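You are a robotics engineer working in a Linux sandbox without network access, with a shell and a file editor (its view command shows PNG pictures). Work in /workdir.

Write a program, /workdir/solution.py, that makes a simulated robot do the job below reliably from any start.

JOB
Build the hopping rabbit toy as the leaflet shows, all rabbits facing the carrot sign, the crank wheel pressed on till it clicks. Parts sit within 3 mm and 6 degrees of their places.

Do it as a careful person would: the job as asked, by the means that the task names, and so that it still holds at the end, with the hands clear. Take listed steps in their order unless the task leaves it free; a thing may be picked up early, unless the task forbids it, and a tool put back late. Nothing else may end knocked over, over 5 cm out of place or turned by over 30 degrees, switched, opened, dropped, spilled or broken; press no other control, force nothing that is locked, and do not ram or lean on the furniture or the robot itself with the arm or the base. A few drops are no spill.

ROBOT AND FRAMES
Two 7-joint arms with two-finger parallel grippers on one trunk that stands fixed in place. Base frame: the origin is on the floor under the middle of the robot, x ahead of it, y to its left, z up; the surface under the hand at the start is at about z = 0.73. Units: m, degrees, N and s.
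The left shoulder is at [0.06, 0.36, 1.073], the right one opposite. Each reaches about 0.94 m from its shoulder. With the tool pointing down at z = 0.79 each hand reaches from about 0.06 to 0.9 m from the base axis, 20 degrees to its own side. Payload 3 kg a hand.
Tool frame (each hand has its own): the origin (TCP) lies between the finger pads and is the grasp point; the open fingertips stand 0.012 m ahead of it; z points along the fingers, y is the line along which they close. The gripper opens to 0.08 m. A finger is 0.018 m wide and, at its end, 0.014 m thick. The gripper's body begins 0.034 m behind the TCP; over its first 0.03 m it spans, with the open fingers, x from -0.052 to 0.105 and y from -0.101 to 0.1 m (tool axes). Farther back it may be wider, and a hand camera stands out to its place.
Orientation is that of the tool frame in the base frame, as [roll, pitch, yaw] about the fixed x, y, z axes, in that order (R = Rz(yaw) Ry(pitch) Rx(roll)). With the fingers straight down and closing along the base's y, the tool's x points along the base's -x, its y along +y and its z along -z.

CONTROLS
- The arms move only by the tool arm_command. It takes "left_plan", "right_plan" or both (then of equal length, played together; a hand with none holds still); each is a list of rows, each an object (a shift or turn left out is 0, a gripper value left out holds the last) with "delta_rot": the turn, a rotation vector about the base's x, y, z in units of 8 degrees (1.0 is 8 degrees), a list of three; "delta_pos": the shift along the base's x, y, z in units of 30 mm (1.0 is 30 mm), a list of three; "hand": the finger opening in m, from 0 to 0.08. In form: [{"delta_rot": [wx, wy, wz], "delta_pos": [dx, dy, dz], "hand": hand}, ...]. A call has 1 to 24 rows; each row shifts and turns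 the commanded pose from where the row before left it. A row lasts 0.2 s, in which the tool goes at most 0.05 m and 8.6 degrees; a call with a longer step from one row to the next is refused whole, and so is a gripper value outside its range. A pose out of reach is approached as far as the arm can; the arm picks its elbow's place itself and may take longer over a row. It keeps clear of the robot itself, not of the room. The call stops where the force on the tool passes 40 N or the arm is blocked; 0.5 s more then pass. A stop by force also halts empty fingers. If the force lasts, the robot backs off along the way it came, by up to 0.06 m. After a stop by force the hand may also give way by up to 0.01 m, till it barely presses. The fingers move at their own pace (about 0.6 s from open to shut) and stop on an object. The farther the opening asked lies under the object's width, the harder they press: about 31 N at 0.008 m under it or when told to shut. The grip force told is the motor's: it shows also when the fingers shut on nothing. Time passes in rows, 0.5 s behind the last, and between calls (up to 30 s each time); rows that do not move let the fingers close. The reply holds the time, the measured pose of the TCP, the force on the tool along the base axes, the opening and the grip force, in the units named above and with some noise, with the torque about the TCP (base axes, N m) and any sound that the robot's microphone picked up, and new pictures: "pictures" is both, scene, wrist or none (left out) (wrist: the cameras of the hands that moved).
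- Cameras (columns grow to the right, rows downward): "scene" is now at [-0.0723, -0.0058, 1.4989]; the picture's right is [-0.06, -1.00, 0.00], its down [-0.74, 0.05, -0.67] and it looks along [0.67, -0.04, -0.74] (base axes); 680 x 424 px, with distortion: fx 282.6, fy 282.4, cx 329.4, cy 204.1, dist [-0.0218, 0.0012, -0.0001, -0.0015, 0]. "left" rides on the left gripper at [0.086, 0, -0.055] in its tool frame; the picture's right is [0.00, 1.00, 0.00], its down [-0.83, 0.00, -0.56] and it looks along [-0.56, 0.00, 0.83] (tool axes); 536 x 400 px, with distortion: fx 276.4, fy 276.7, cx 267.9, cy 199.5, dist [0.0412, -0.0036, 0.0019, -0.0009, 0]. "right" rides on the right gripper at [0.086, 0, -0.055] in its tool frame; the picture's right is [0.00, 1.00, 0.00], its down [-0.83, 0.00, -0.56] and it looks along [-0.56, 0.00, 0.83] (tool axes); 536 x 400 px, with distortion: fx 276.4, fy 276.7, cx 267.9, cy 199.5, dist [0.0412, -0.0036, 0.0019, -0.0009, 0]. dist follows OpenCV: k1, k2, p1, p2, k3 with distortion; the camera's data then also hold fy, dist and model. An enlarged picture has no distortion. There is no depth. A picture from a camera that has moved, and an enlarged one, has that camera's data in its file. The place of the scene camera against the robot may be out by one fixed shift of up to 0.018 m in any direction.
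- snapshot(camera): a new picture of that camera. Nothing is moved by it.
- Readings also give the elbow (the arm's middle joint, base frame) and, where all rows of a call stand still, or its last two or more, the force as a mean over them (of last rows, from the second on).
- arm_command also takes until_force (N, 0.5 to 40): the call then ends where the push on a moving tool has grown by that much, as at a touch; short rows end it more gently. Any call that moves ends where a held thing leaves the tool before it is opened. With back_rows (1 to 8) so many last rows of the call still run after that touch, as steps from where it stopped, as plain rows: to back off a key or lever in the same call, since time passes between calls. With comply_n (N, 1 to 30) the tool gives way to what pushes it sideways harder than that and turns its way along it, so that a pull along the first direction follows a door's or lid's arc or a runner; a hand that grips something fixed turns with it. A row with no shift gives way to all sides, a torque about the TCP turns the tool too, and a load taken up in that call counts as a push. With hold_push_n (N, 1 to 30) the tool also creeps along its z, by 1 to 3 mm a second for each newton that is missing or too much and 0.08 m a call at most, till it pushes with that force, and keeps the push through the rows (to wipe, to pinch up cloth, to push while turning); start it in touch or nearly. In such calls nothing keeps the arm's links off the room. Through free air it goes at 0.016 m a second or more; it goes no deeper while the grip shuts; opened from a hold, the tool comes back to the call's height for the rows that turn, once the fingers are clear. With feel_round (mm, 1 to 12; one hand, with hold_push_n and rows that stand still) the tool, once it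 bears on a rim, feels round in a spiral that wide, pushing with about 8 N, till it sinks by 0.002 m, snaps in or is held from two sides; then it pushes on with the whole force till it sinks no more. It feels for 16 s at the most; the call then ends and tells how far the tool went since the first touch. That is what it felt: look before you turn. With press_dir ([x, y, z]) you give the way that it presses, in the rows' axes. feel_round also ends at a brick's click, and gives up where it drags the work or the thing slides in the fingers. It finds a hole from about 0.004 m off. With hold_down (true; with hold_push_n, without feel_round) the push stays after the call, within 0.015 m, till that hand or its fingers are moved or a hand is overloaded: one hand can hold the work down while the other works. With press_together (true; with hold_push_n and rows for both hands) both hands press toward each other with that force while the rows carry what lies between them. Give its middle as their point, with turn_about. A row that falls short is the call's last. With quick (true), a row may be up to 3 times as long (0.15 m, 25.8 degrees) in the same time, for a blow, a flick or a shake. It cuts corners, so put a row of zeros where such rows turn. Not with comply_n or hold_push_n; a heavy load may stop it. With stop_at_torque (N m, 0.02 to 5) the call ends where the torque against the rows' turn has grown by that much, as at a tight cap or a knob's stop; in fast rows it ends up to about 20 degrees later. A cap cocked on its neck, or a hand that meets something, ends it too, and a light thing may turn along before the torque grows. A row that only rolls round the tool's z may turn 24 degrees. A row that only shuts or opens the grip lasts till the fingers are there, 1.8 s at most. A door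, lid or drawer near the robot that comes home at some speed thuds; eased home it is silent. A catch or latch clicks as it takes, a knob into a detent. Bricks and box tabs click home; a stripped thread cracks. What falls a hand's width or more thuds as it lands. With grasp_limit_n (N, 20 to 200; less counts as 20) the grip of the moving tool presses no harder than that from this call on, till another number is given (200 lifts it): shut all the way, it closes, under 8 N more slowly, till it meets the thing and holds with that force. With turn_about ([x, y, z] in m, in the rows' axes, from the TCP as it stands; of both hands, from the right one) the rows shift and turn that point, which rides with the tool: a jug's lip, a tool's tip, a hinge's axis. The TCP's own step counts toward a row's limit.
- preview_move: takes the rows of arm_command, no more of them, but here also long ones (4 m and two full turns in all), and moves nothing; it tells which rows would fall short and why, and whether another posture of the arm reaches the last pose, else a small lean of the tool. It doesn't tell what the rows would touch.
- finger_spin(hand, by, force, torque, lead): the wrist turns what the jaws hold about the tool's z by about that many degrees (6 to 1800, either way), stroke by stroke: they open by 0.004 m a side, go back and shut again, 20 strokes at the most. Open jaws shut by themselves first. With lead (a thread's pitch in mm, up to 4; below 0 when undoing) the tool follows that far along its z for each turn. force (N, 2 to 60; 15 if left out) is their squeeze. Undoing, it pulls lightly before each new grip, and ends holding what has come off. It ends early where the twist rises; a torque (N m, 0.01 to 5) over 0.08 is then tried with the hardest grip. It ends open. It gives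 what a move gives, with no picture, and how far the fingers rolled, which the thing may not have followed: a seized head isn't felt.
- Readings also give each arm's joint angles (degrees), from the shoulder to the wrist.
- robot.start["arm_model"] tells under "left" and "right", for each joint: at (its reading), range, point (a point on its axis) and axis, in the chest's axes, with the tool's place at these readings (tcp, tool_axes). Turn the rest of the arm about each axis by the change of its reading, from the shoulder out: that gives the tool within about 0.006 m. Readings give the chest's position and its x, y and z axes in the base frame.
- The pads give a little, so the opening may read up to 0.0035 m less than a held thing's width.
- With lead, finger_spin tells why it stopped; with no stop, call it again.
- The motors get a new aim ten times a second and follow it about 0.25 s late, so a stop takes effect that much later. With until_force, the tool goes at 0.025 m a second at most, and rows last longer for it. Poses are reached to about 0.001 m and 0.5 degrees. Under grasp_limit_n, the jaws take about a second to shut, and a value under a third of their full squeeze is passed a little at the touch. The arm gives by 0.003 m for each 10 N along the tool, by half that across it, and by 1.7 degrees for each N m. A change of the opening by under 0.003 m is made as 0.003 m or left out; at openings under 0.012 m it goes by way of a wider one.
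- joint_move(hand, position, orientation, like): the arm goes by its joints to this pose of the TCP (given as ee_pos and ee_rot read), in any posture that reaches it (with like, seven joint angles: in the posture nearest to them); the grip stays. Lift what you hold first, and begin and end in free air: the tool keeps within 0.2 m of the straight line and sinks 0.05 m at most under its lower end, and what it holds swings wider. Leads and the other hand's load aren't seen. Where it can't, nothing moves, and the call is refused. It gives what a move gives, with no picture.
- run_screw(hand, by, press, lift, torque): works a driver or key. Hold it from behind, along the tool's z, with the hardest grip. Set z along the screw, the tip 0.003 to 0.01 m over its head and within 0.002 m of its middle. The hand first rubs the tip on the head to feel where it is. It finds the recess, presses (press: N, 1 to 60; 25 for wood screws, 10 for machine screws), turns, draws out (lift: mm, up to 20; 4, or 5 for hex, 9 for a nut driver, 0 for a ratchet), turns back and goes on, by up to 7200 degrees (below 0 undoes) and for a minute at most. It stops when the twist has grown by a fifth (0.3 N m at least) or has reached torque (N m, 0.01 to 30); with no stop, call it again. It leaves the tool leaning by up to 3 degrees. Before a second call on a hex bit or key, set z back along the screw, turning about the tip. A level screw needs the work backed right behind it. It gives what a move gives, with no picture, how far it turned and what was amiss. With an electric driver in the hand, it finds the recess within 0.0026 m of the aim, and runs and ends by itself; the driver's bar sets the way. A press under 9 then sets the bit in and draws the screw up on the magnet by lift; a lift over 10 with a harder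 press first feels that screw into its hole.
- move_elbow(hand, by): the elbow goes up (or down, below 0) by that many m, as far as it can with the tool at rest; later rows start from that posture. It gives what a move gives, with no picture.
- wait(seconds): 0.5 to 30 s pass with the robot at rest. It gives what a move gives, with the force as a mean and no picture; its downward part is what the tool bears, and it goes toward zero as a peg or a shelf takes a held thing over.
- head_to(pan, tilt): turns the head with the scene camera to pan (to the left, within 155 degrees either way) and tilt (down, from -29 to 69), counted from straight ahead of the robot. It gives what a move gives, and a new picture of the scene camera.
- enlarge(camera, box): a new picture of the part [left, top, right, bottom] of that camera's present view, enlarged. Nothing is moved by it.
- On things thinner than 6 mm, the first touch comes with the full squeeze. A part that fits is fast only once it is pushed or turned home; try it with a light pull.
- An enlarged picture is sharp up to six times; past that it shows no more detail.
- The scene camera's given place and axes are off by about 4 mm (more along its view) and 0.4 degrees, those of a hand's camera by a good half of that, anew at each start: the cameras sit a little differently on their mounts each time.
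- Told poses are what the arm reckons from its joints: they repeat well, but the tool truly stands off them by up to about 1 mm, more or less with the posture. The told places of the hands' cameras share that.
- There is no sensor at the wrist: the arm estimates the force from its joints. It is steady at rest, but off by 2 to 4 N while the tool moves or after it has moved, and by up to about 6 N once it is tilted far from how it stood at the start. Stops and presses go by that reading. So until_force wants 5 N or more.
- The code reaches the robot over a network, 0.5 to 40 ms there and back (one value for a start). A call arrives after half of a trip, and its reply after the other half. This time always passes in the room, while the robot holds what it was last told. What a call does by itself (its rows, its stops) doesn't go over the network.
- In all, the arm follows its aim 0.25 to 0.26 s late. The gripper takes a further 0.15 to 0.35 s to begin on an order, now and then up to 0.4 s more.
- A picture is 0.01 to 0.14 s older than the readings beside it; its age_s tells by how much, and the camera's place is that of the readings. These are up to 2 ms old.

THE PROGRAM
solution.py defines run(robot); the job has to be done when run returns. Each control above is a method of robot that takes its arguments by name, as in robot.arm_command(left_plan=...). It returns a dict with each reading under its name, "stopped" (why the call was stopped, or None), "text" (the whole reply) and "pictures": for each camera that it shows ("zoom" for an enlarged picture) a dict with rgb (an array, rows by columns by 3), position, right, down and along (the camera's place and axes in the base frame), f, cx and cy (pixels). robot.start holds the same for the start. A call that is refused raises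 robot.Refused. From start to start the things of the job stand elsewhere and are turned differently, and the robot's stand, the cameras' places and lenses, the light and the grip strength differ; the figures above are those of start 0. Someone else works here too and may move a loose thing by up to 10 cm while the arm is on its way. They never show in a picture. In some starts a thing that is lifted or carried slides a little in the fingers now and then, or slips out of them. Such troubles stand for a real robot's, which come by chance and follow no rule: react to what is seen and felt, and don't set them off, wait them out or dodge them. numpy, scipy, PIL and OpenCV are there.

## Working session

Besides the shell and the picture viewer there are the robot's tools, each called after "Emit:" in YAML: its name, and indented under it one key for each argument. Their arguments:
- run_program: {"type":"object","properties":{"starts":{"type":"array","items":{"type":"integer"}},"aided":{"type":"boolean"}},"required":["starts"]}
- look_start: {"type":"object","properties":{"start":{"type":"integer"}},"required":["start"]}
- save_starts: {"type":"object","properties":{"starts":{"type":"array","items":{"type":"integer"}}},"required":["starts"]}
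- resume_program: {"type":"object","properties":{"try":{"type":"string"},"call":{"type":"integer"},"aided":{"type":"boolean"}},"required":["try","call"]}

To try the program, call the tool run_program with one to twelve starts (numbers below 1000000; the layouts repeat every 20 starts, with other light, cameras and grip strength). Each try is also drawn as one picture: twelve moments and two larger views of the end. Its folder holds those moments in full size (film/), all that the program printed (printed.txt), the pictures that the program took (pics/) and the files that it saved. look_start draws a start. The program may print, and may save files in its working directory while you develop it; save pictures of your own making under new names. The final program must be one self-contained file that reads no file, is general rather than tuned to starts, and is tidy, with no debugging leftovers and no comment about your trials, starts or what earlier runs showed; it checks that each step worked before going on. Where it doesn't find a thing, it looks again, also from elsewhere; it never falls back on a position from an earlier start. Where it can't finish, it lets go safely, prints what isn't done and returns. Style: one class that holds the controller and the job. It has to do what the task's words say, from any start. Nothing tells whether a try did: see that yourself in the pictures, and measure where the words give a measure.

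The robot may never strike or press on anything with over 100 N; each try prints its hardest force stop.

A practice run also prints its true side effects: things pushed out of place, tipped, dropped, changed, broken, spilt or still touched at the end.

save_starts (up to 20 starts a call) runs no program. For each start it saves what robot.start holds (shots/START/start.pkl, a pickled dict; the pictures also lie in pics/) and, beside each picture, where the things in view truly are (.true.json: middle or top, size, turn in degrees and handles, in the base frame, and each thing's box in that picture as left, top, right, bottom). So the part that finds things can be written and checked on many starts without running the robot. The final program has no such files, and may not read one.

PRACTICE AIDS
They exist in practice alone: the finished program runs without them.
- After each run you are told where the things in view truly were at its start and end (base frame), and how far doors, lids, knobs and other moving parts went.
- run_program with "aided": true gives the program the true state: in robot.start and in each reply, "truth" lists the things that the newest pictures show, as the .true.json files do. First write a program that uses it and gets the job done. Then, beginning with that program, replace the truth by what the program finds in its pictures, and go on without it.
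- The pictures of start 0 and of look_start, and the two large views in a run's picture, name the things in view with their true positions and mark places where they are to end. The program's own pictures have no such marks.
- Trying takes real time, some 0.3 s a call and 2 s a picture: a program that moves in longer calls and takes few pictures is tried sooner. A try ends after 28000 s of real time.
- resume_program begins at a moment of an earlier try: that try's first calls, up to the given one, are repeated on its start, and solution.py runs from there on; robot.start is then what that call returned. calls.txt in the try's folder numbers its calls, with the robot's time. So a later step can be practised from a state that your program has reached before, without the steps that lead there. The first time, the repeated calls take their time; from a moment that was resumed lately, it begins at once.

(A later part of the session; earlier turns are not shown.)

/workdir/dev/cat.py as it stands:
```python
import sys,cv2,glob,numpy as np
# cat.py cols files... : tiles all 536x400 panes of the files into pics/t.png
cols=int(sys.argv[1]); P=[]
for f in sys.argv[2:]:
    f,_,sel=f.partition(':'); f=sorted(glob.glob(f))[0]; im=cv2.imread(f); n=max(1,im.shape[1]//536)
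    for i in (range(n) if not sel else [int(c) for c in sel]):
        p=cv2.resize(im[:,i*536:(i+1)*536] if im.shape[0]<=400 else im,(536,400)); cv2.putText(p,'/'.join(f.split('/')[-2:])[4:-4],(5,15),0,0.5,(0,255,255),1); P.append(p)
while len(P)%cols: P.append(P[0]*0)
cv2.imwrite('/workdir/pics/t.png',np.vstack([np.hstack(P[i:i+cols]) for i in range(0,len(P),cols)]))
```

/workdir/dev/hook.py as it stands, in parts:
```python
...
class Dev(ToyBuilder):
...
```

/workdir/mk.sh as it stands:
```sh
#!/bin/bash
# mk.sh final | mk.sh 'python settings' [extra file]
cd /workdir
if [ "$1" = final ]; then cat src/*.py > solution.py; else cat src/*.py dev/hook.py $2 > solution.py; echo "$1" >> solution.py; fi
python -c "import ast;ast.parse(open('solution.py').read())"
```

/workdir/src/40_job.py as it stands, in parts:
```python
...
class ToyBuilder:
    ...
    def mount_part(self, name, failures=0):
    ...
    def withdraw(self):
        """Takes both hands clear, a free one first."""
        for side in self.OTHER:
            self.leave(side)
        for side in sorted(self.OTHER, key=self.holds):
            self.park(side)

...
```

```bash
cd /workdir && cat dev/hook.py && cat dev/x64.py && cat dev/smoke.py | head -80
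```

```text
# ================================================================ DEV HOOKS
import pickle, os, json, glob, time, traceback, builtins
np.set_printoptions(precision=2, suppress=True, linewidth=200)
LOG = open('log.txt', 'w')
def log(*a):
    builtins.print(*a, file=LOG, flush=True)
SAID = []
def print(*a):
    log('PRINT', *a)
    if str(a) not in SAID: SAID.append(str(a)); builtins.print(*[str(x)[:50] for x in a])
class Counting:
    def __init__(s, r): s.r = r; s.n = 0; s.start = r.start; s.Refused = r.Refused; s.truth = r.start.get('truth'); s.clock = 0
    def __getattr__(s, k):
        f = getattr(s.r, k)
        def g(**kw):
            s.n += 1; r = f(**kw)
            if r.get('truth'): s.truth = r['truth']
            s.clock = r.get('clock', s.clock)
            extra = [l for l in r['text'].split('\n') if l.strip() and l.split(':')[0] not in r and 'picture' not in l and 'truth' not in l]
            if k == 'preview_move': log('   preview', r['text'][:150].replace('\n', ' | '))
            elif r.get('stopped') or extra or r.get('heard'): log('   !! call', s.n, k, r.get('stopped'), r.get('heard'), [e[:160] for e in extra])
            return r
        return g
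def draw_items(view, items, others):
    im = np.clip(view.image[..., ::-1], 0, 255).astype('u1').copy()
    for t, p in items:
        pts, n = edge_points(t, p, view, others)
        if not len(pts): continue
        q, _ = project(view, carry(p, pts)); pl, st = edges_near(view, q, n, 3); ok = ((abs(pl) < 1.2) & (st > 0)).any(1)
        for a, o in zip(q, ok): cv2.circle(im, (int(a[0] * 16), int(a[1] * 16)), 14, (255, 255, 0) if o else (255, 0, 255), -1, cv2.LINE_AA, 4)
    return cv2.resize(im, (536, 400)) if im.shape[1] > 600 else cv2.resize(im[::-1, ::-1], (536, 400))
_find, LAST = find, [None]
def find(thing, guess, views, others, leeway):
    LAST[0] = F = _find(thing, guess, views, others, leeway); LAST[1:] = [(thing, others)]; return F
class Dev(ToyBuilder):
    k = 0; fired = ()
    def dump(s, views, side):
        s.k += 1
        if SAVE: pickle.dump(dict(views=[(x.image.astype('u1'), x.camera, x.focal, x.centre, x.dist) for x in views], tool=s.tool(side if side != 'head' else 'left'), tools={h: s.tool(h) for h in s.OTHER}, gaps={h: s.gap(h) for h in s.OTHER}, gap=s.gap(side if side != 'head' else 'left'), side=side, at=dict(s.at), hold=s.hold and tuple(s.hold), built=list(s.built), truth=s.robot.truth), open('v%03d.pkl' % s.k, 'wb'))
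    def look(s, side, *c):
        s.last = v = super().look(side, *c); s.dump(v, side); return v
    def look_from_head(s, *a, **kw):
        x = super().look_from_head(*a, **kw); s.dump([x], 'head'); return x
    def tab_places(s):
        r = super().tab_places(); log('  tabs', np.array(r)); return r
    def peck(s, *a):
        s.fault('peck'); r = super().peck(*a); log(' PECK', s.hold.name, r); return r
    def squeeze_hands(s, w):
        super().squeeze_hands(w); log('  squeeze', w, s.now['left_force'], s.now['right_force'])
    def true_miss(s, name, pose):
        c = s.shapes[name].corners; c = carry(pose, c); mid = (c.min(0) + c.max(0)) / 2
        d = [mid - np.array(t['centre']) * 1000 for t in s.robot.truth or [] if name.split()[-1] in t['name'].split() and 'centre' in t]
        return min(d, key=np.linalg.norm).round(1) if d else None
    def misplacement(s, names, views, leeway, frame=None, **kw):
        fr = s.at[names[0]] if frame is None else frame; who = sys._getframe(1).f_code.co_name
        if who == 'measure': who = sys._getframe(2).f_code.co_name
        try: return super().misplacement(names, views, leeway, frame, **kw)
        finally:
            F, (th, others) = LAST; new = F.pose @ inverse(fr) @ s.at[names[0]]
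            log('  v%03d c%d' % (s.k, s.robot.n), who, names[0], '+%d' % (len(names) - 1), 'moved', offset(F.pose, fr) if who == 'set_right' else offset(new, s.at[names[0]]), 'match %.2f' % F.match, 'true', None if who == 'set_right' else s.true_miss(names[0], new))
            if SAVE: cv2.imwrite('m%03d_%s_%s.jpg' % (s.k, who[-5:], names[0].replace(' ', '_')), np.hstack([draw_items(v, [(th, F.pose)], others) for v in views]))
    def calibrate(s, side):
        m = s.mount[side]; super().calibrate(side); log('calib', side, offset(s.mount[side], m))
    def play(s, plans, **kw):
        try: return super().play(plans, **kw)
        finally:
            for side in plans:
                t = s.tool(side); rel = 'seat %s' % offset(s.at[s.hold.name], s.pose_of(s.seat(s.hold.name))) if s.holds(side) else 'at %s' % t[:3, 3].round()
                log('  move c%d t%.0f' % (s.robot.n, s.robot.clock), side[0], 'err', (t - s.goal[side])[:3, 3].round(1), 'F', s.now[side + '_force'], 'gap %.1f' % s.gap(side), rel, 'q', np.round(s.now[side + '_joint angles']).astype(int))
    def plan(s, name):
        t = time.time(); h, p = super().plan(name); a, b = s.at[name] @ h.tool @ aimed(0), s.pose_of(p) @ h.tool @ aimed(0)
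        log(' PLAN', name, h.side, 'w', h.width, 'tcp', h.tool[:3, 3].round(1), 'lean/yaw %.0f %.0f -> %.0f %.0f' % (tilt(a), heading(a), tilt(b), heading(b)), 'to', p.parent, p.pose[:3, 3].round(), '%.1fs' % (time.time() - t)); return h, p
    def fault(s, stage):
        """FAULTS: {(part, stage): ('drop', share) | ('slide', dx, dz, turn)}"""
        key = (s.hold.name, stage) if s.hold else None
        if key in FAULTS and key not in s.fired:
            s.fired = (*s.fired, key); f = FAULTS[key]; side = s.hold.side
            if f[0] == 'drop':
                if len(f) > 1: s.move(side, shift(*f[1]) @ s.tool(side) @ turn(*(f[2] if len(f) > 2 else (0, 0, 0))))
                log('FAULT', key, f); s.robot.arm_command(**{side + '_plan': [{'hand': min(0.08, s.hold.width / 1000 + 0.025)}, {}, {}]}); s.robot.arm_command(**{side + '_plan': [{'hand': 0}, {}]})
    def carry_to(s, pose):
        s.leave(s.hold.side); s.fault('lift'); key = (s.hold.name, 'way'); side = s.hold.side
        if key in FAULTS and key not in s.fired:
            s.make_room(side); rows = s.rows(side, s.way(side, s.tool(side), pose @ s.hold.tool), s.FAST); c = np.cumsum([np.linalg.norm(r['delta_pos']) for r in rows]); k = max(1, int(np.searchsorted(c, c[-1] * FAULTS[key][1])))
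            s.fired = (*s.fired, key); log('FAULT', key, FAULTS[key], k, len(rows))
            rows[k - 1] = {**rows[k - 1], 'hand': min(0.08, s.hold.width / 1000 + 0.02)}; s.play({side: rows + [{}] * 3 + [{'hand': 0}] + [{}] * 4})
        super().carry_to(pose); s.fault('hover')
    def push_aside(s, name):
        t = time.time(); p = s.at[name]; super().push_aside(name); log(' PUSH', name, (s.at[name] - p)[:3, 3], '%.0fs' % (time.time() - t))
    def locate(s, name):
        s.rounds = 0; super().locate(name)
    def sightings(s, name, side, likely):
        s.rounds += 1
        if s.rounds > ROUNDS: raise Failure('dev: enough')
        t = time.time(); k = s.k + 1; r = super().sightings(name, side, likely)
        log('  SIGHT v%03d' % k, name, side, '%.1fs' % (time.time() - t), *["%s%s" % (carry(inverse(s.at['mat']), x.spot).round(), '*' * len(x.guesses)) for x in r])
        if SAVE and r: cv2.imwrite('m%03d_odd_%s.jpg' % (k, name.replace(' ', '_')), (127 + 127 * r[0].odd.image).astype('u1'))
        return r
    def close_up(s, *a):
        s.over = super().close_up(*a); return s.over
    def confirm(s, name, sighting):
        t = time.time(); F = super().confirm(name, sighting)
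        if F.pose is None: log('  CONFIRM none'); return F
        log('  CONFIRM v%03d' % s.k, name, '%.1fs' % (time.time() - t), 'match %.2f' % F.match, offset(F.pose, s.at['mat']), 'true', s.true_miss(name, F.pose))
        if SAVE: cv2.imwrite('m%03d_confi_%s.jpg' % (s.k, name.replace(' ', '_')), np.hstack([draw_items(v, [(s.shapes[name], F.pose)], s.around(name)) for v in (sighting.close_up, s.over)]))
        return F
    def unwind(s, side, limit):
        q = s.now[side + '_joint angles']; super().unwind(side, limit)
        if abs(q[2]) > limit: log('UNWIND', side, limit, np.round(q), np.round(s.now[side + '_joint angles']))
    def pick(s, hold):
        key = (hold.name, 'grip')
        if key in FAULTS and key not in s.fired:
            s.fired = (*s.fired, key); dx, dz, a = FAULTS[key][1:]; log('FAULT', key, FAULTS[key])
            super().pick(hold._replace(tool=hold.tool @ shift(dx, 0, dz) @ turn(y=a))); s.hold = hold
        else: super().pick(hold)
    def save_state(s):
        plain = lambda v: {k: plain(x) for k, x in v.items()} if isinstance(v, dict) else (type(v).__name__, [plain(x) for x in v]) if hasattr(v, '_fields') else [plain(x) for x in v] if isinstance(v, list) else ('tuple', [plain(x) for x in v]) if isinstance(v, tuple) else v
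        d = {k: v for k, v in s.__dict__.items() if k not in ('robot', 'now', 'find_kit', 'last', 'over', 'random')}; d['head'] = s.head._replace(scene=())
        pickle.dump(plain(d), open('state_%d.pkl' % s.robot.n, 'wb'))
    def recover(s, name, place, failures):
        log('== RECOVER', name, failures, 'call', s.robot.n); s.save_state(); return super().recover(name, place, failures)
    def inspect(s):
        log('== INSPECT call', s.robot.n); s.save_state(); super().inspect(); log('crank roll', offset(s.at['crank wheel'], s.at['plinth'])[4])
    def mount_part(s, name, *a):
        log('== %s call %d t %.0f' % (name, s.robot.n, s.robot.clock)); s.save_state()
        if name == STOP: raise SystemExit
        super().mount_part(name, *a)
def unplain(v):
    if isinstance(v, dict): return {k: unplain(x) for k, x in v.items()}
    if isinstance(v, list): return [unplain(x) for x in v]
    if isinstance(v, tuple): return tuple(unplain(x) for x in v[1]) if v[0] == 'tuple' else globals()[v[0]](*[unplain(x) for x in v[1]])
    return v
def run(robot):
    global FAULTS
    r = Counting(robot)
    if RESUME:
        d = Dev.__new__(Dev); d.__dict__.update(unplain(pickle.load(open(RESUME, 'rb')))); d.robot = r; d.random = np.random.default_rng(0); d.now = robot.wait(seconds=0.5); d.find_kit = lambda: None
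        r.n = int(RESUME.split('_')[-1][:-4]) + 1
    else: d = Dev(r)
    if callable(FAULTS): FAULTS = FAULTS(np.random.default_rng(int(robot.start['pictures']['scene']['rgb'].sum()))); log('FAULTS', FAULTS)
    try: MAIN(d)
    except SystemExit: pass
    except Exception as e:
        log(traceback.format_exc()); builtins.print('ENDED', repr(e))
    builtins.print('built', len(d.built), 'calls', r.n, 'clock', r.clock)
import sys
ROUNDS = 4
SAVE, STOP, RESUME, FAULTS, MAIN = True, None, None, {}, lambda d: d.run()

# several drops per run; a part that can't be mounted is skipped
def FAULTS(rng):
    out={}
    for group,count in GROUPS:
        for i in rng.choice(len(group),count,replace=False):
            if rng.random()<0.65: out[(group[i],'lift')]=('drop',tuple(np.r_[rng.uniform(-18,18,2),rng.uniform(0,45)].round().tolist()),tuple(rng.uniform(-9,9,3).round().tolist()))
            else: out[(group[i],'way')]=('drop',round(float(rng.uniform(0.05,0.9)),2))
    return out
GUIDE_NAMES,RABBIT_NAMES=list(PARTS)[5:8],list(PARTS)[8:11]
def MAIN(d):
    d.ATTEMPTS=11; d.find_kit(); lost=[]
    for name in PARTS:
        if name in d.built or PARTS[name].parent in lost: continue
        t=d.robot.clock
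        try: d.mount_part(name); log('RESULT',name,'ok','dropped' if any(f[0]==name for f in d.fired) else '','%.0fs'%(d.robot.clock-t))
        except (Setback,Failure) as e:
            log('RESULT',name,'LOST','%.0fs'%(d.robot.clock-t)); builtins.print('LOST',name); lost.append(name); d.withdraw(); d.let_go()
            if name.endswith(('wall','shaft','deck')): break
            if name in RABBIT_NAMES+GUIDE_NAMES: lost+=GUIDE_NAMES
    d.withdraw()
# smoke test: runs solution.py against a stub robot (no physics, stale pictures); catches python errors only
import pickle,sys,os,numpy as np,copy
from scipy.spatial.transform import Rotation as R
N=int(sys.argv[1]) if len(sys.argv)>1 else 0; QUICK=len(sys.argv)>2
os.makedirs('/tmp/smoke%d'%N,exist_ok=True); os.chdir('/tmp/smoke%d'%N)
G={'__name__':'sol'}; exec(compile(open('/workdir/solution.py').read(),'solution.py','exec'),G)
class Robot:
    class Refused(Exception): pass
    def __init__(s,n):
        s.start=pickle.load(open('/workdir/shots/%d/start.pkl'%n,'rb')); s.now={k:copy.copy(v) for k,v in s.start.items()}; s.now.update(stopped=None,text='',heard='snap'); s.now.pop('truth',0); s.t=0
    def arm_command(s,left_plan=(),right_plan=(),**o):
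        assert 0<max(len(left_plan),len(right_plan))<=24
        s.now=dict(s.now); s.now['clock']+=0.2*max(len(left_plan),len(right_plan))+.5
        for h,plan in (('left',left_plan),('right',right_plan)):
            for r in plan:
                p=np.array(r.get('delta_pos',[0,0,0]))*.03; w=np.array(r.get('delta_rot',[0,0,0]))*8
                assert np.linalg.norm(p)<=.05 and np.linalg.norm(w)<=8.6
                s.now[h+'_ee_pos']=list(np.add(s.now[h+'_ee_pos'],p)); s.now[h+'_ee_rot']=list((R.from_rotvec(w,degrees=True)*R.from_euler('xyz',s.now[h+'_ee_rot'],degrees=True)).as_euler('xyz',degrees=True))
                if 'hand' in r:
                    assert 0<=r['hand']<=.08
                    f=sys._getframe(); w=0
                    while f:
                        if f.f_code.co_name=='pick': w=f.f_locals['hold'].width/1000
                        f=f.f_back
                    s.now[h+'_finger_gap']=max(r['hand'],w)
        return s.now
    def wait(s,**k): return s.now
    def preview_move(s,**k):
        assert all(len(v)<=24 for v in k.values()); return dict(text='')
    def snapshot(s,camera): return dict(text='',pictures={camera:s.start['pictures'][camera]})
    def head_to(s,**k): return dict(s.now,pictures={'scene':s.start['pictures']['scene']})
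    def enlarge(s,camera,box): return dict(text='',pictures={'zoom':s.start['pictures'][camera]})
real=G['fit']; calls=[0]
def fit(thing,guess,views,*a,**k):
    calls[0]+=1
    if calls[0]==1:
        t=[t for t in views and robot.start['truth'] if 'board' in t['name']][0]['centre']; real(thing,guess,views,*a,**k)
        return G['Fit'](G['shift'](t[0]*1000,t[1]*1000,750),0.9)
    if not QUICK: real(thing,guess,views,*a,**k)
    return G['Fit'](guess,0.95 if QUICK or calls[0]%7 else 0.8)
G['fit']=fit; rs=G['search']
G['search']=lambda thing,guesses,*a,**k:(QUICK or rs(thing,guesses,*a,**k),[guesses[len(guesses)//2]])[1]
G['RESUME']=None; G['FAULTS']={} if not callable(G.get('FAULTS')) else G['FAULTS']
if QUICK: G['SAVE']=False
robot=Robot(N)
if 'truth' not in robot.start:
    import json,glob; robot.start['truth']=json.load(open(glob.glob('/workdir/shots/%d/pics/*scene.true.json'%N)[0]))
    if isinstance(robot.start['truth'],dict): robot.start['truth']=[v for v in robot.start['truth'].values() if isinstance(v,list)][0]
G['ToyBuilder'].tell_rabbits=(lambda f:lambda s:(f(s),setattr(s,'homes',dict(G['HOMES'])),s.at.update({n:s.at['mat']@G['shift'](*h) for n,h in s.homes.items()})))(G['ToyBuilder'].tell_rabbits)
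G['run'](robot)
if os.path.exists('log.txt'): os.system('grep -A25 Traceback log.txt | tail -8')
```

```bash
cd /workdir && ./mk.sh "GROUPS=[(GUIDE_NAMES,0)]" dev/x64.py; timeout 300 python dev/smoke.py 12 q 2>&1 | tail -30; nproc; ls runs/047_start218 | head -40
```

```text
built 13 calls 407 clock 385.2
2
calls.txt
film
film.png
log.txt
m004_right_mat.jpg
m006_pick_right_wall.jpg
m007_pick_right_wall.jpg
m008_urvey_mat.jpg
m008_urvey_plinth.jpg
m009_odd_right_wall.jpg
m009_right_mat.jpg
m014_right_mat.jpg
m015_confi_right_wall.jpg
m016_pick_right_wall.jpg
m017_pick_right_wall.jpg
m018__held_right_wall.jpg
m018_place_plinth.jpg
m019__held_right_wall.jpg
m019_place_plinth.jpg
m020__held_right_wall.jpg
m021__held_right_wall.jpg
m021_place_plinth.jpg
m022__held_right_wall.jpg
m023_check_right_wall.jpg
m024_pick_left_wall.jpg
m025_pick_left_wall.jpg
m026_place_plinth.jpg
m027__held_left_wall.jpg
m027_right_plinth.jpg
m028_place_plinth.jpg
m029__held_left_wall.jpg
m029_right_plinth.jpg
m031__held_left_wall.jpg
m031_right_plinth.jpg
m032_place_plinth.jpg
m033__held_left_wall.jpg
m033_right_plinth.jpg
m035__held_left_wall.jpg
m035_right_plinth.jpg
m037_check_left_wall.jpg
```

```bash
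cd /workdir && ls runs/047_start218/state* && dev/lg runs/047_start218 170 | grep -E 'FAULT |RESULT|PLAN|PUSH|PRINT|CONFIRM|SIGHT|!!|== ' | tail -32; cat dev/lg
```

```text
runs/047_start218/state_11.pkl
runs/047_start218/state_137.pkl
runs/047_start218/state_159.pkl
runs/047_start218/state_172.pkl
runs/047_start218/state_21.pkl
runs/047_start218/state_273.pkl
runs/047_start218/state_285.pkl
runs/047_start218/state_333.pkl
runs/047_start218/state_346.pkl
runs/047_start218/state_370.pkl
runs/047_start218/state_392.pkl
runs/047_start218/state_414.pkl
runs/047_start218/state_436.pkl
runs/047_start218/state_458.pkl
runs/047_start218/state_480.pkl
runs/047_start218/state_502.pkl
runs/047_start218/state_527.pkl
runs/047_start218/state_549.pkl
runs/047_start218/state_571.pkl
runs/047_start218/state_583.pkl
runs/047_start218/state_671.pkl
runs/047_start218/state_738.pkl
runs/047_start218/state_762.pkl
runs/047_start218/state_774.pkl
runs/047_start218/state_85.pkl
#!/bin/bash
grep -v '^  File\|^    \|^Traceback' /workdir/runs/$1/log.txt | sed 's/  */ /g; s/\[ /[/g; s/ \]/]/g' | cut -c1-${2:-170}grep: /workdir/runs/runs/047_start218/log.txt: No such file or directory
```

```bash
cd /workdir && dev/lg 047_start218 170 | grep -E 'FAULT |RESULT|PLAN|PUSH|PRINT|CONFIRM|SIGHT|!!|== ' | sed -n 25,50p
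```

```text
 PLAN crank wheel right w 43 tcp [0. -12. -1.9] lean/yaw 15 -90 -> 15 -90 to cam shaft [0. -112. 0.] 0.1s
 !! call 262 arm_command None snap []
RESULT crank wheel ok dropped 189s
== deck call 273 t 374
 PLAN deck left w 58 tcp [0. 22. 8.7] lean/yaw 0 -90 -> 0 -90 to plinth [0. 0. 100.] 0.1s
FAULT ('deck', 'way') ('drop', 0.16) 1 11
PRINT the deck slipped out of the fingers; trying again
== RECOVER deck 1 call 285
 SIGHT v074 deck left 7.2s [61. -2. 165.]* [-122. 0. 15.]* [-117. -18. -0.]
 CONFIRM v080 deck 22.8s match 0.19 [-111.2 -23.98 252.87 -64.47 76.4 118.01] true [7.5 -20.1 239.]
 CONFIRM v082 deck 23.4s match 0.68 [-121.57 0.2 10.66 -0.03 -1.52 -0.01] true [-1.6 -0.3 0.8]
 PLAN deck left w 58 tcp [0. 22. 8.7] lean/yaw 0 -90 -> 0 -90 to plinth [0. 0. 100.] 0.1s
RESULT deck ok dropped 107s
== left guide call 333 t 481
 PLAN left guide right w 22 tcp [0. 0. 27.7] lean/yaw 0 0 -> 0 0 to deck [0. 66. -4.] 1.0s
FAULT ('left guide', 'lift') ('drop', (11.0, 17.0, 42.0), (-9.0, -2.0, 4.0))
PRINT the left guide slipped out of the fingers; trying again
== RECOVER left guide 1 call 346
 SIGHT v096 left guide right 11.9s [-21. -121. -0.] [208. 95. 33.] [208. -49. 33.]
 CONFIRM v104 left guide 15.8s match 0.63 [-28.64 -122.28 26.23 173.07 46.58 0.09] true [-1.2 0.3 0.1]
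 PUSH left guide [0. 0. 0.] 17s
PRINT no hand can take the left guide from where it was; trying again
== RECOVER left guide 2 call 370
 SIGHT v106 left guide right 11.1s [-31. -124. 16.]* [-19. -116. -0.] [86. -113. 110.] [206. -67. 30.]
 CONFIRM v114 left guide 14.2s match 0.55 [-29.02 -122.69 26.6 89.55 155.62 0.83] true [-1. -0.4 0.5]
 PUSH left guide [0. 0. 0.] 23s
```

```bash
cd /workdir && cat > dev/x65.py <<'E'

def MAIN(d):
    d.make_way=d.push_aside; d.ATTEMPTS=5
    d.mount_part('left guide',1); d.withdraw()
E
./mk.sh "RESUME='/workdir/runs/047_start218/state_370.pkl'" dev/x65.py
```

```text
(no output)
```

Emit:
resume_program:
  try: "runs/047_start218"
  call: 370
  aided: true

```text
start 218: the program ran to its end; ended at 538 s after 1 calls; force stops 0; side effects: none; picture: runs/048_start218/film.png
truly, at the start (base frame, m): end wall middle [0.635, 0.14, 0.804], turned -90.0 degrees; end wall middle [0.635, 0.195, 0.804], turned -90.0 degrees; cam shaft middle [0.52, -0.057, 0.779], turned -146.0 degrees; grass deck middle [0.443, -0.05, 0.765], turned -90.0 degrees; guide block middle [0.495, -0.235, 0.763], turned -90.0 degrees; white hopping rabbit middle [0.495, 0.12, 0.807], turned -90.0 degrees; guide block middle [0.495, -0.29, 0.763], turned -90.0 degrees; pink hopping rabbit middle [0.495, 0.192, 0.807], turned -90.0 degrees; guide block middle [0.495, -0.345, 0.763], turned -90.0 degrees; yellow hopping rabbit middle [0.495, 0.264, 0.807], turned -90.0 degrees; carrot sign middle [0.635, -0.34, 0.787], turned -90.0 degrees; crank wheel middle [0.635, -0.259, 0.772], turned 163.0 degrees; toy plinth middle [0.625, -0.05, 0.759], turned -90.0 degrees; cam toy board middle [0.565, -0.05, 0.757], turned -90.0 degrees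; cam toy leaflet middle [0.857, -0.127, 0.863], turned -90.0 degrees
truly, at the end (base frame, m): end wall middle [0.625, -0.15, 0.811], turned -90.0 degrees; end wall middle [0.625, 0.05, 0.811], turned -90.0 degrees; cam shaft middle [0.625, -0.057, 0.804], turned 171.0 degrees; grass deck middle [0.625, -0.049, 0.855], turned -90.0 degrees; guide block middle [0.537, -0.172, 0.763], turned 30.0 degrees; white hopping rabbit middle [0.495, 0.12, 0.807], turned -90.0 degrees; guide block middle [0.495, -0.29, 0.763], turned -90.0 degrees; pink hopping rabbit middle [0.495, 0.192, 0.807], turned -90.0 degrees; guide block middle [0.495, -0.345, 0.763], turned -90.0 degrees; yellow hopping rabbit middle [0.495, 0.264, 0.807], turned -90.0 degrees; carrot sign middle [0.635, -0.34, 0.787], turned -90.0 degrees; crank wheel middle [0.624, -0.181, 0.806], turned 0.0 degrees
ENDED PicklingError("Can't pickle <class '<run_path>.Dev'>: import of module '<run_path>' failed")
built 6 calls 371 clock 0
```

```bash
cd /workdir && cat > dev/x65.py <<'E'

Dev.make_way=Dev.push_aside
def MAIN(d):
    d.ATTEMPTS=5
    d.mount_part('left guide',1); d.withdraw()
E
./mk.sh "RESUME='/workdir/runs/047_start218/state_370.pkl'" dev/x65.py
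```

```text
(no output)
```

Emit:
resume_program:
  try: "runs/047_start218"
  call: 370
  aided: true

```text
start 218: the program ran to its end; ended at 860 s after 213 calls; force stops 0; side effects: none; picture: runs/049_start218/film.png
truly, at the start (base frame, m): end wall middle [0.635, 0.14, 0.804], turned -90.0 degrees; end wall middle [0.635, 0.195, 0.804], turned -90.0 degrees; cam shaft middle [0.52, -0.057, 0.779], turned -146.0 degrees; grass deck middle [0.443, -0.05, 0.765], turned -90.0 degrees; guide block middle [0.495, -0.235, 0.763], turned -90.0 degrees; white hopping rabbit middle [0.495, 0.12, 0.807], turned -90.0 degrees; guide block middle [0.495, -0.29, 0.763], turned -90.0 degrees; pink hopping rabbit middle [0.495, 0.192, 0.807], turned -90.0 degrees; guide block middle [0.495, -0.345, 0.763], turned -90.0 degrees; yellow hopping rabbit middle [0.495, 0.264, 0.807], turned -90.0 degrees; carrot sign middle [0.635, -0.34, 0.787], turned -90.0 degrees; crank wheel middle [0.635, -0.259, 0.772], turned 163.0 degrees; toy plinth middle [0.625, -0.05, 0.759], turned -90.0 degrees; cam toy board middle [0.565, -0.05, 0.757], turned -90.0 degrees; cam toy leaflet middle [0.857, -0.127, 0.863], turned -90.0 degrees
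truly, at the end (base frame, m): end wall middle [0.625, -0.15, 0.811], turned -90.0 degrees; end wall middle [0.626, 0.05, 0.811], turned -90.0 degrees; cam shaft middle [0.625, -0.057, 0.804], turned 170.0 degrees; grass deck middle [0.626, -0.05, 0.855], turned -90.0 degrees; guide block middle [0.626, 0.016, 0.859], turned 0.0 degrees; white hopping rabbit middle [0.495, 0.12, 0.807], turned -90.0 degrees; guide block middle [0.495, -0.29, 0.763], turned -90.0 degrees; pink hopping rabbit middle [0.495, 0.192, 0.807], turned -90.0 degrees; guide block middle [0.495, -0.345, 0.763], turned -90.0 degrees; yellow hopping rabbit middle [0.495, 0.264, 0.807], turned -90.0 degrees; carrot sign middle [0.635, -0.34, 0.787], turned -90.0 degrees; crank wheel middle [0.625, -0.181, 0.806], turned 0.0 degrees
no hand can take the left guide from where it was;
the left guide does not sit right; trying again
the left guide does not go in; trying again
built 7 calls 583 clock 859.5
```

```bash
cd /workdir; dev/lg 049_start218 170 | grep -E 'FAULT |RESULT|PLAN|PUSH|PRINT|CONFIRM|SIGHT|!!|== |PECK|check'
```

```text
== left guide call 371 t 0
== RECOVER left guide 1 call 371
 SIGHT v106 left guide right 6.5s [-31. -124. 16.]** [-19. -116. -0.]
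 CONFIRM v112 left guide 14.5s match 0.56 [-29.1 -122.75 26.79 -46.65 173.24 0.01] true [-1.4 -0.5 0.7]
 PUSH left guide [-50. -0.14 0.11] 36s
PRINT no hand can take the left guide from where it was; trying again
== RECOVER left guide 2 call 391
 SIGHT v114 left guide right 7.0s [-67. -115. -0.]
 CONFIRM v120 left guide 13.4s match 0.64 [-75.63 -120.81 26.36 126.7 -127.83 0.06] true [-1.1 -0.8 0.3]
 PLAN left guide left w 22 tcp [-7.6 0. 9.4] lean/yaw 45 -0 -> 45 -135 to mat [-40. 490. -9.] 30.3s
 v124 c429 check left guide +0 moved [-0.32 0.17 2.23 0.01 -0.59 -0.27] match 0.77 true [1.6 2.2 1.8]
PRINT the left guide does not sit right; trying again
== RECOVER left guide 1 call 429
 SIGHT v126 left guide left 6.0s [-32. 501. -7.]** [-20. 510. -20.]
 CONFIRM v131 left guide 13.1s match 0.62 [-40.47 492.08 -8.2 -100.74 -41.71 -101.17] true [-1. 2.2 0.6]
 PLAN left guide left w 22 tcp [-10.4 -0. 29.] lean/yaw 52 45 -> 38 -0 to deck [0. 66. -4.] 34.9s
 PECK left guide False
 PECK left guide False
 PECK left guide False
 PECK left guide False
 PECK left guide False
 PECK left guide False
 PECK left guide False
 PECK left guide False
 PECK left guide False
 PECK left guide False
 PECK left guide False
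 PECK left guide False
 PECK left guide False
PRINT the left guide does not go in; trying again
== RECOVER left guide 1 call 549
 PECK left guide True
 v164 c565 check left guide +0 moved [-1.85 0.12 -1.84 0.45 0.59 0.56] match 0.98 true [-0.2 0.8 -0.3]
PRINT the left guide does not sit right; trying again
== RECOVER left guide 2 call 565
 SIGHT v166 left guide right 7.6s [61. 66. 109.]** [61. 66. 109.]**
 CONFIRM v171 left guide 23.0s match 0.55 [61.34 66.29 96.22 0.27 -0.56 -0.23] true [-0.5 1.2 -0.2]
```

View /workdir/runs/049_start218/film.png

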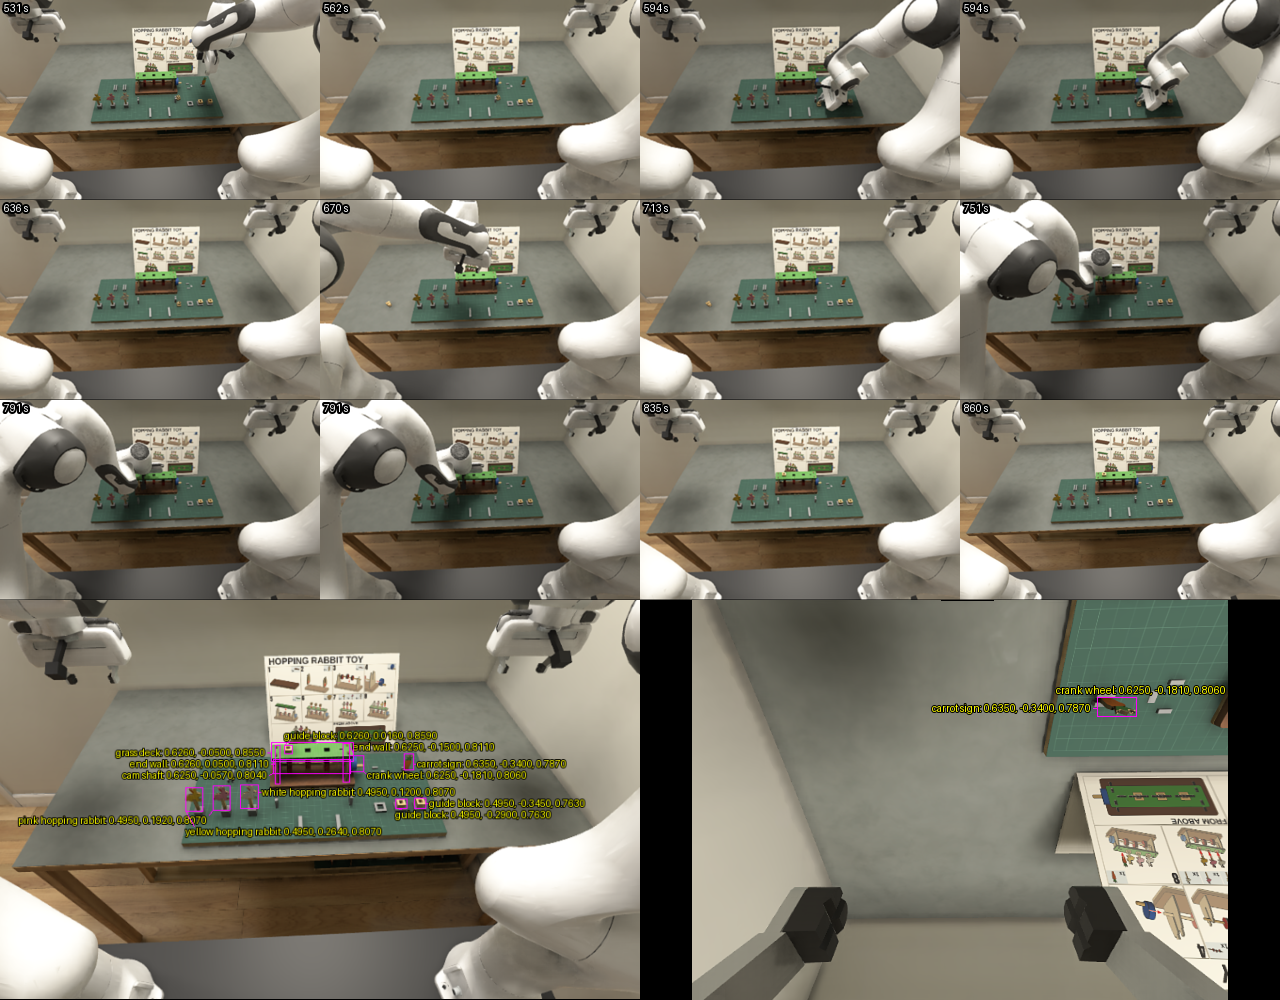

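```bash
cd /workdir && dev/lg 049_start218 190 | awk '/PLAN left guide left w 22 tcp \[-10.4/{p=1} p' | sed -n '1,45p;118,170p'
```

```text
 PLAN left guide left w 22 tcp [-10.4 -0. 29.] lean/yaw 52 45 -> 38 -0 to deck [0. 66. -4.] 34.9s
 move c451 t718 l err [0.1 0. -0.1] F [-0.3, -0.7, -0.4] gap 31.4 at [568. 488. 780.] q [-10 52 -14 87 28 94 10]
 v132 c453 pick left guide +0 moved [-1.45 -2.57 1.25 -0.04 0.26 0.1] match 0.77 true [1.7 1.3 2.]
 move c454 t721 l err [0.3 0.2 -0.1] F [-0.1, 1.2, -1.7] gap 31.4 at [546. 462. 753.] q [-7 51 -15 94 30 89 8]
 v133 c456 pick left guide +0 moved [0.41 0.08 -0.26 0.02 -0.09 0.05] match 0.78 true [1.4 1.2 1.6]
 move c457 t722 l err [0.3 0.2 -0.1] F [-0.2, 1.3, -1.6] gap 21.5 at [546. 462. 753.] q [-7 51 -15 94 30 89 8]
 move c458 t724 l err [0.3 0. -0.6] F [0.1, 0.7, -2.7] gap 21.5 seat [-99.02 424.66 -71.3 -35.12 85.21 35.39] q [-7 48 -15 96 29 91 9]
 move c459 t729 l err [0.3 0.4 -0.3] F [-1.6, -1.3, -0.5] gap 21.5 seat [0.47 0.42 53.66 -0.05 0.09 0.17] q [62 24 -33 121 -51 10 83]
 v134 c461 measure_place deck +0 moved [2.21 0.76 -1.21 -0.12 -0.26 -0.23] match 0.91 true [1.1 0.8 -1.1]
 v134 c461 measure_held left guide +0 moved [2.05 0.09 -2.5 0.11 -0.33 0.02] match 0.61 true [-0.8 0.6 0.3]
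 move c462 t732 l err [-0. 0.7 -0.3] F [-1.6, -1.0, 0.9] gap 21.5 seat [0.09 0.74 17.7 0.17 0.02 -0.09] q [63 30 -36 120 -53 5 88]
 v135 c464 measure_place deck +0 moved [0.86 0.79 0.33 0.03 0.08 -0.01] match 0.89 true [2. 1.6 -0.7]
 v135 c464 measure_held left guide +0 moved [0.15 0. -0.17 -0.03 1. -0.03] match 0.80 true [-0.2 0.6 0.3]
 move c465 t734 l err [0.5 0.1 -0.1] F [-2.4, -0.7, 0.2] gap 21.5 seat [0.48 0.03 15.83 0.03 0.15 -0.07] q [65 31 -38 120 -55 4 90]
 move c466 t735 l err [0.4 -0.1 3.9] F [-3.8, -0.5, 9.2] gap 21.5 seat [0.64 -0.25 14.15 -0.13 -0.35 -0.09] q [66 32 -40 120 -56 3 92]
 v136 c467 measure_held left guide +0 moved [0.73 -0.01 0.03 -0.03 -0.03 -0.02] match 0.91 true [0.4 0.4 -0.6]
 move c468 t737 l err [0.3 0.7 -0.5] F [-1.9, -0.9, -0.1] gap 21.5 seat [1.11 0.59 15.51 -0.08 -0.08 -0.05] q [66 31 -39 120 -55 3 91]
 PECK left guide False
 v137 c470 measure_place deck +0 moved [0.63 0.06 0.17 0.08 -0.01 0.08] match 0.86 true [2.6 1.6 -0.5]
 v137 c470 measure_held left guide +0 moved [-0.08 0.05 -0.06 0.05 0.68 -0.02] match 0.79 true [0.4 0.3 -0.4]
 move c471 t739 l err [0.1 -0.2 0.] F [-1.5, -1.0, -1.3] gap 21.5 seat [0.18 -0.31 16.01 -0.1 0.11 -0.15] q [67 32 -40 120 -56 3 92]
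 move c472 t740 l err [0.1 -0.4 3.5] F [-3.7, -1.1, 7.9] gap 21.5 seat [0.33 -0.55 13.58 -0.18 -0.19 -0.11] q [68 32 -41 120 -56 2 93]
 v138 c473 measure_held left guide +0 moved [0.3 -0.02 0.52 0. -3.43 -0.02] match 0.89 true [-1. 0.2 0.7]
 move c474 t742 l err [-0.2 0.4 0.1] F [-2.4, -1.9, -1.0] gap 21.5 seat [0.18 0.27 16.63 -0.1 -3.32 -0.17] q [67 32 -40 120 -56 3 92]
 PECK left guide False
 v139 c476 measure_place deck +0 moved [-0.1 -0.21 -0.08 0.03 0.03 -0.] match 0.87 true [2.5 1.4 -0.6]
 v139 c476 measure_held left guide +0 moved [0.1 0.01 0.13 0.06 -0.09 -0.02] match 0.81 true [-0.3 1. 0.3]
 move c477 t744 l err [0.4 0.3 -0.1] F [-1.8, -1.7, -1.4] gap 21.5 seat [0.63 0.71 15.94 0.17 -0.24 0.19] q [59 29 -31 120 -50 7 84]
 move c478 t745 l err [0.5 0.4 -0.5] F [-1.9, -1.6, -1.4] gap 21.5 seat [0.43 0.61 17.05 0.17 -0.24 0.19] q [59 29 -31 120 -50 7 83]
 move c479 t747 l err [0.5 -0.4 3.8] F [-3.2, -0.6, 6.7] gap 21.5 seat [0.48 -0.29 14.37 0.01 -0.34 0.18] q [60 29 -32 120 -50 6 84]
 v140 c480 measure_held left guide +0 moved [1.03 0.04 -0.09 0.04 0.18 -0.01] match 0.87 true [1. 1.2 -0.3]
 move c481 t748 l err [0.4 -0.3 -0.8] F [-2.5, -1.3, -1.3] gap 21.5 seat [1.26 -0.11 16.61 0.12 0.14 0.13] q [59 29 -31 120 -49 7 83]
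 PECK left guide False
 v141 c483 measure_place deck +0 moved [0.01 -0.17 -0.31 -0. -0.05 -0.05] match 0.87 true [2.5 1.3 -0.9]
 v141 c483 measure_held left guide +0 moved [-0.91 -0.03 -0.14 -0.01 1.25 -0.02] match 0.86 true [0.4 0.3 -0.1]
 move c484 t750 l err [0.4 0. 0.2] F [-1.8, -0.3, -1.0] gap 21.5 seat [0.51 -0.2 16.23 0.03 -0.06 0.21] q [62 30 -35 120 -52 5 87]
 move c485 t751 l err [0.6 -0.5 3.8] F [-3.4, -0.1, 7.4] gap 21.5 seat [0.86 -0.79 13.69 -0.12 -0.37 0.19] q [63 31 -36 120 -53 5 88]
 v142 c486 measure_held left guide +0 moved [0.54 0.02 0.02 0. 0. 0.] match 0.80 true [0.9 0.5 -0.2]
 move c487 t753 l err [-0. 0.3 0.2] F [-1.3, -1.1, -0.7] gap 21.5 seat [0.65 0.11 16.25 0.04 -0.06 0.21] q [62 30 -35 120 -52 5 87]
 PECK left guide False
 v143 c489 measure_place deck +0 moved [0.2 0.21 0.27 -0.01 -0. 0.08] match 0.86 true [1.7 1.5 -0.7]
 v143 c489 measure_held left guide +0 moved [0.4 -0.01 0.14 -0.05 -0.55 0.01] match 0.72 true [0.4 0.4 -0.5]
 move c490 t755 l err [0.6 0.6 -0.] F [-0.6, -1.5, -0.5] gap 21.5 seat [0.76 1.19 16.02 -0.01 -0.11 0.13] q [61 30 -34 120 -51 6 86]
 move c491 t756 l err [-0.4 0.3 0.4] F [-1.0, -0.9, -0.2] gap 21.5 seat [-0.52 0.58 17.93 -0.01 -0.11 0.13] q [61 29 -34 120 -51 6 86]
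 move c492 t757 l err [0.6 0.5 -0.3] F [-2.0, -1.1, 0.2] gap 21.5 seat [0.76 0.79 15.72 -0.01 -0.11 0.13] q [61 30 -34 120 -51 6 86]
 move c554 t814 l err [-0.7 0.7 -0.5] F [-2.1, -0.5, 0.7] gap 21.5 seat [-0.52 0.84 17.54 0.25 -0.05 0.33] q [61 29 -32 121 -50 7 84]
 v162 c556 measure_place deck +0 moved [0.87 0.69 0.27 0.05 0.13 -0.06] match 0.90 true [2.2 2.2 -0.8]
 v162 c556 measure_held left guide +0 moved [-1.03 -0.07 0. -0.03 0.01 -0.02] match 0.83 true [1.7 0.3 -0.7]
 move c557 t817 l err [-0.4 0.4 0.4] F [-2.6, -1.4, -0.3] gap 21.5 seat [-0.23 0.3 16.5 -0.16 -0.18 -0.06] q [60 29 -32 121 -50 6 84]
 move c558 t818 l err [-0.7 0. 0.1] F [-2.2, -1.9, -1.3] gap 21.5 seat [-0.57 -0.09 9.7 -0.16 -0.18 -0.06] q [61 30 -33 120 -50 5 85]
 v163 c559 measure_held left guide +0 moved [-0.15 -0.01 -0.11 -0. 0.06 -0.01] match 0.84 true [1.5 0.2 -1.3]
 PECK left guide True
 move c560 t820 l err [-0.8 -0.4 1.7] F [-2.7, -0.9, 3.4] gap 21.5 seat [-0.79 -0.52 4.61 -0.17 -0.22 -0.17] q [61 31 -33 120 -50 4 86]
 move c561 t821 l err [-0.9 -1.3 5.6] F [-3.0, -0.8, 10.3] gap 21.5 seat [-0.8 -1.57 2.47 -0.41 -0.42 -0.24] q [62 32 -34 120 -51 4 86]
 move c562 t824 l err [-1.4 -1.3 6.5] F [-2.0, -0.8, -1.1] gap 31.4 at [611. 17. 880.] q [62 31 -34 120 -51 4 86]
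 move c563 t826 l err [1.5 1.2 -6.3] F [-1.8, -1.5, -1.1] gap 31.4 at [589. 19. 906.] q [64 25 -34 125 -52 7 86]
 v164 c565 check left guide +0 moved [-1.85 0.12 -1.84 0.45 0.59 0.56] match 0.98 true [-0.2 0.8 -0.3]
PRINT the left guide does not sit right; trying again
== RECOVER left guide 2 call 565
 move c566 t829 l err [0. 0.1 0.2] F [-0.3, -1.0, -1.4] gap 80.0 at [512. -4. 1007.] q [49 9 -11 117 2 54 18]
 v165 c568 resurvey mat +6 moved [-0.07 0.35 -0.15 0. -0.01 -0.06] match 0.88 true None
 v165 c568 resurvey plinth +5 moved [-3.39 -1.2 0.44 -0.03 0.07 0.09] match 0.75 true [0.4 0.9 -0.4]
 move c569 t835 l err [-1.1 0.3 0.5] F [-0.7, -0.5, -1.1] gap 80.0 at [619. 441. 1100.] q [22 2 -31 112 1 66 -9]
 move c570 t839 r err [-0.2 -0. 0.3] F [0.2, -0.9, -1.1] gap 80.0 at [461. -157. 988.] q [-13 -13 40 143 12 48 -7]
 v166 c571 set_right mat +12 moved [0.01 -0.19 0.26 0.1 0.02 -0.05] match 0.87 true None
 SIGHT v166 left guide right 7.6s [61. 66. 109.]** [61. 66. 109.]**
 move c578 t843 r err [-0.7 -0.6 0.6] F [0.5, -1.7, -0.1] gap 80.0 at [619. -540. 1101.] q [-32 6 15 107 -2 68 -17]
 move c579 t847 l err [0.5 0.3 -0.1] F [-0.5, -0.1, 0.3] gap 80.0 at [528. 64. 1092.] q [39 0 -7 115 0 64 8]
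 v170 c580 set_right mat +12 moved [-0.38 -0.52 0.01 -0.04 0.01 -0.02] match 0.85 true None
 CONFIRM v171 left guide 23.0s match 0.55 [61.34 66.29 96.22 0.27 -0.56 -0.23] true [-0.5 1.2 -0.2]
 move c583 t860 l err [0.6 0. -0.3] F [0.4, -1.0, -0.9] gap 80.0 at [621. 441. 1100.] q [17 2 -25 112 1 66 -9]
```

```bash
cd /workdir && python dev/cat.py 1 'runs/049_start218/m134_place*' 'runs/049_start218/m137_place*' 'runs/049_start218/m137__held*'
```

```text
(no output)
```

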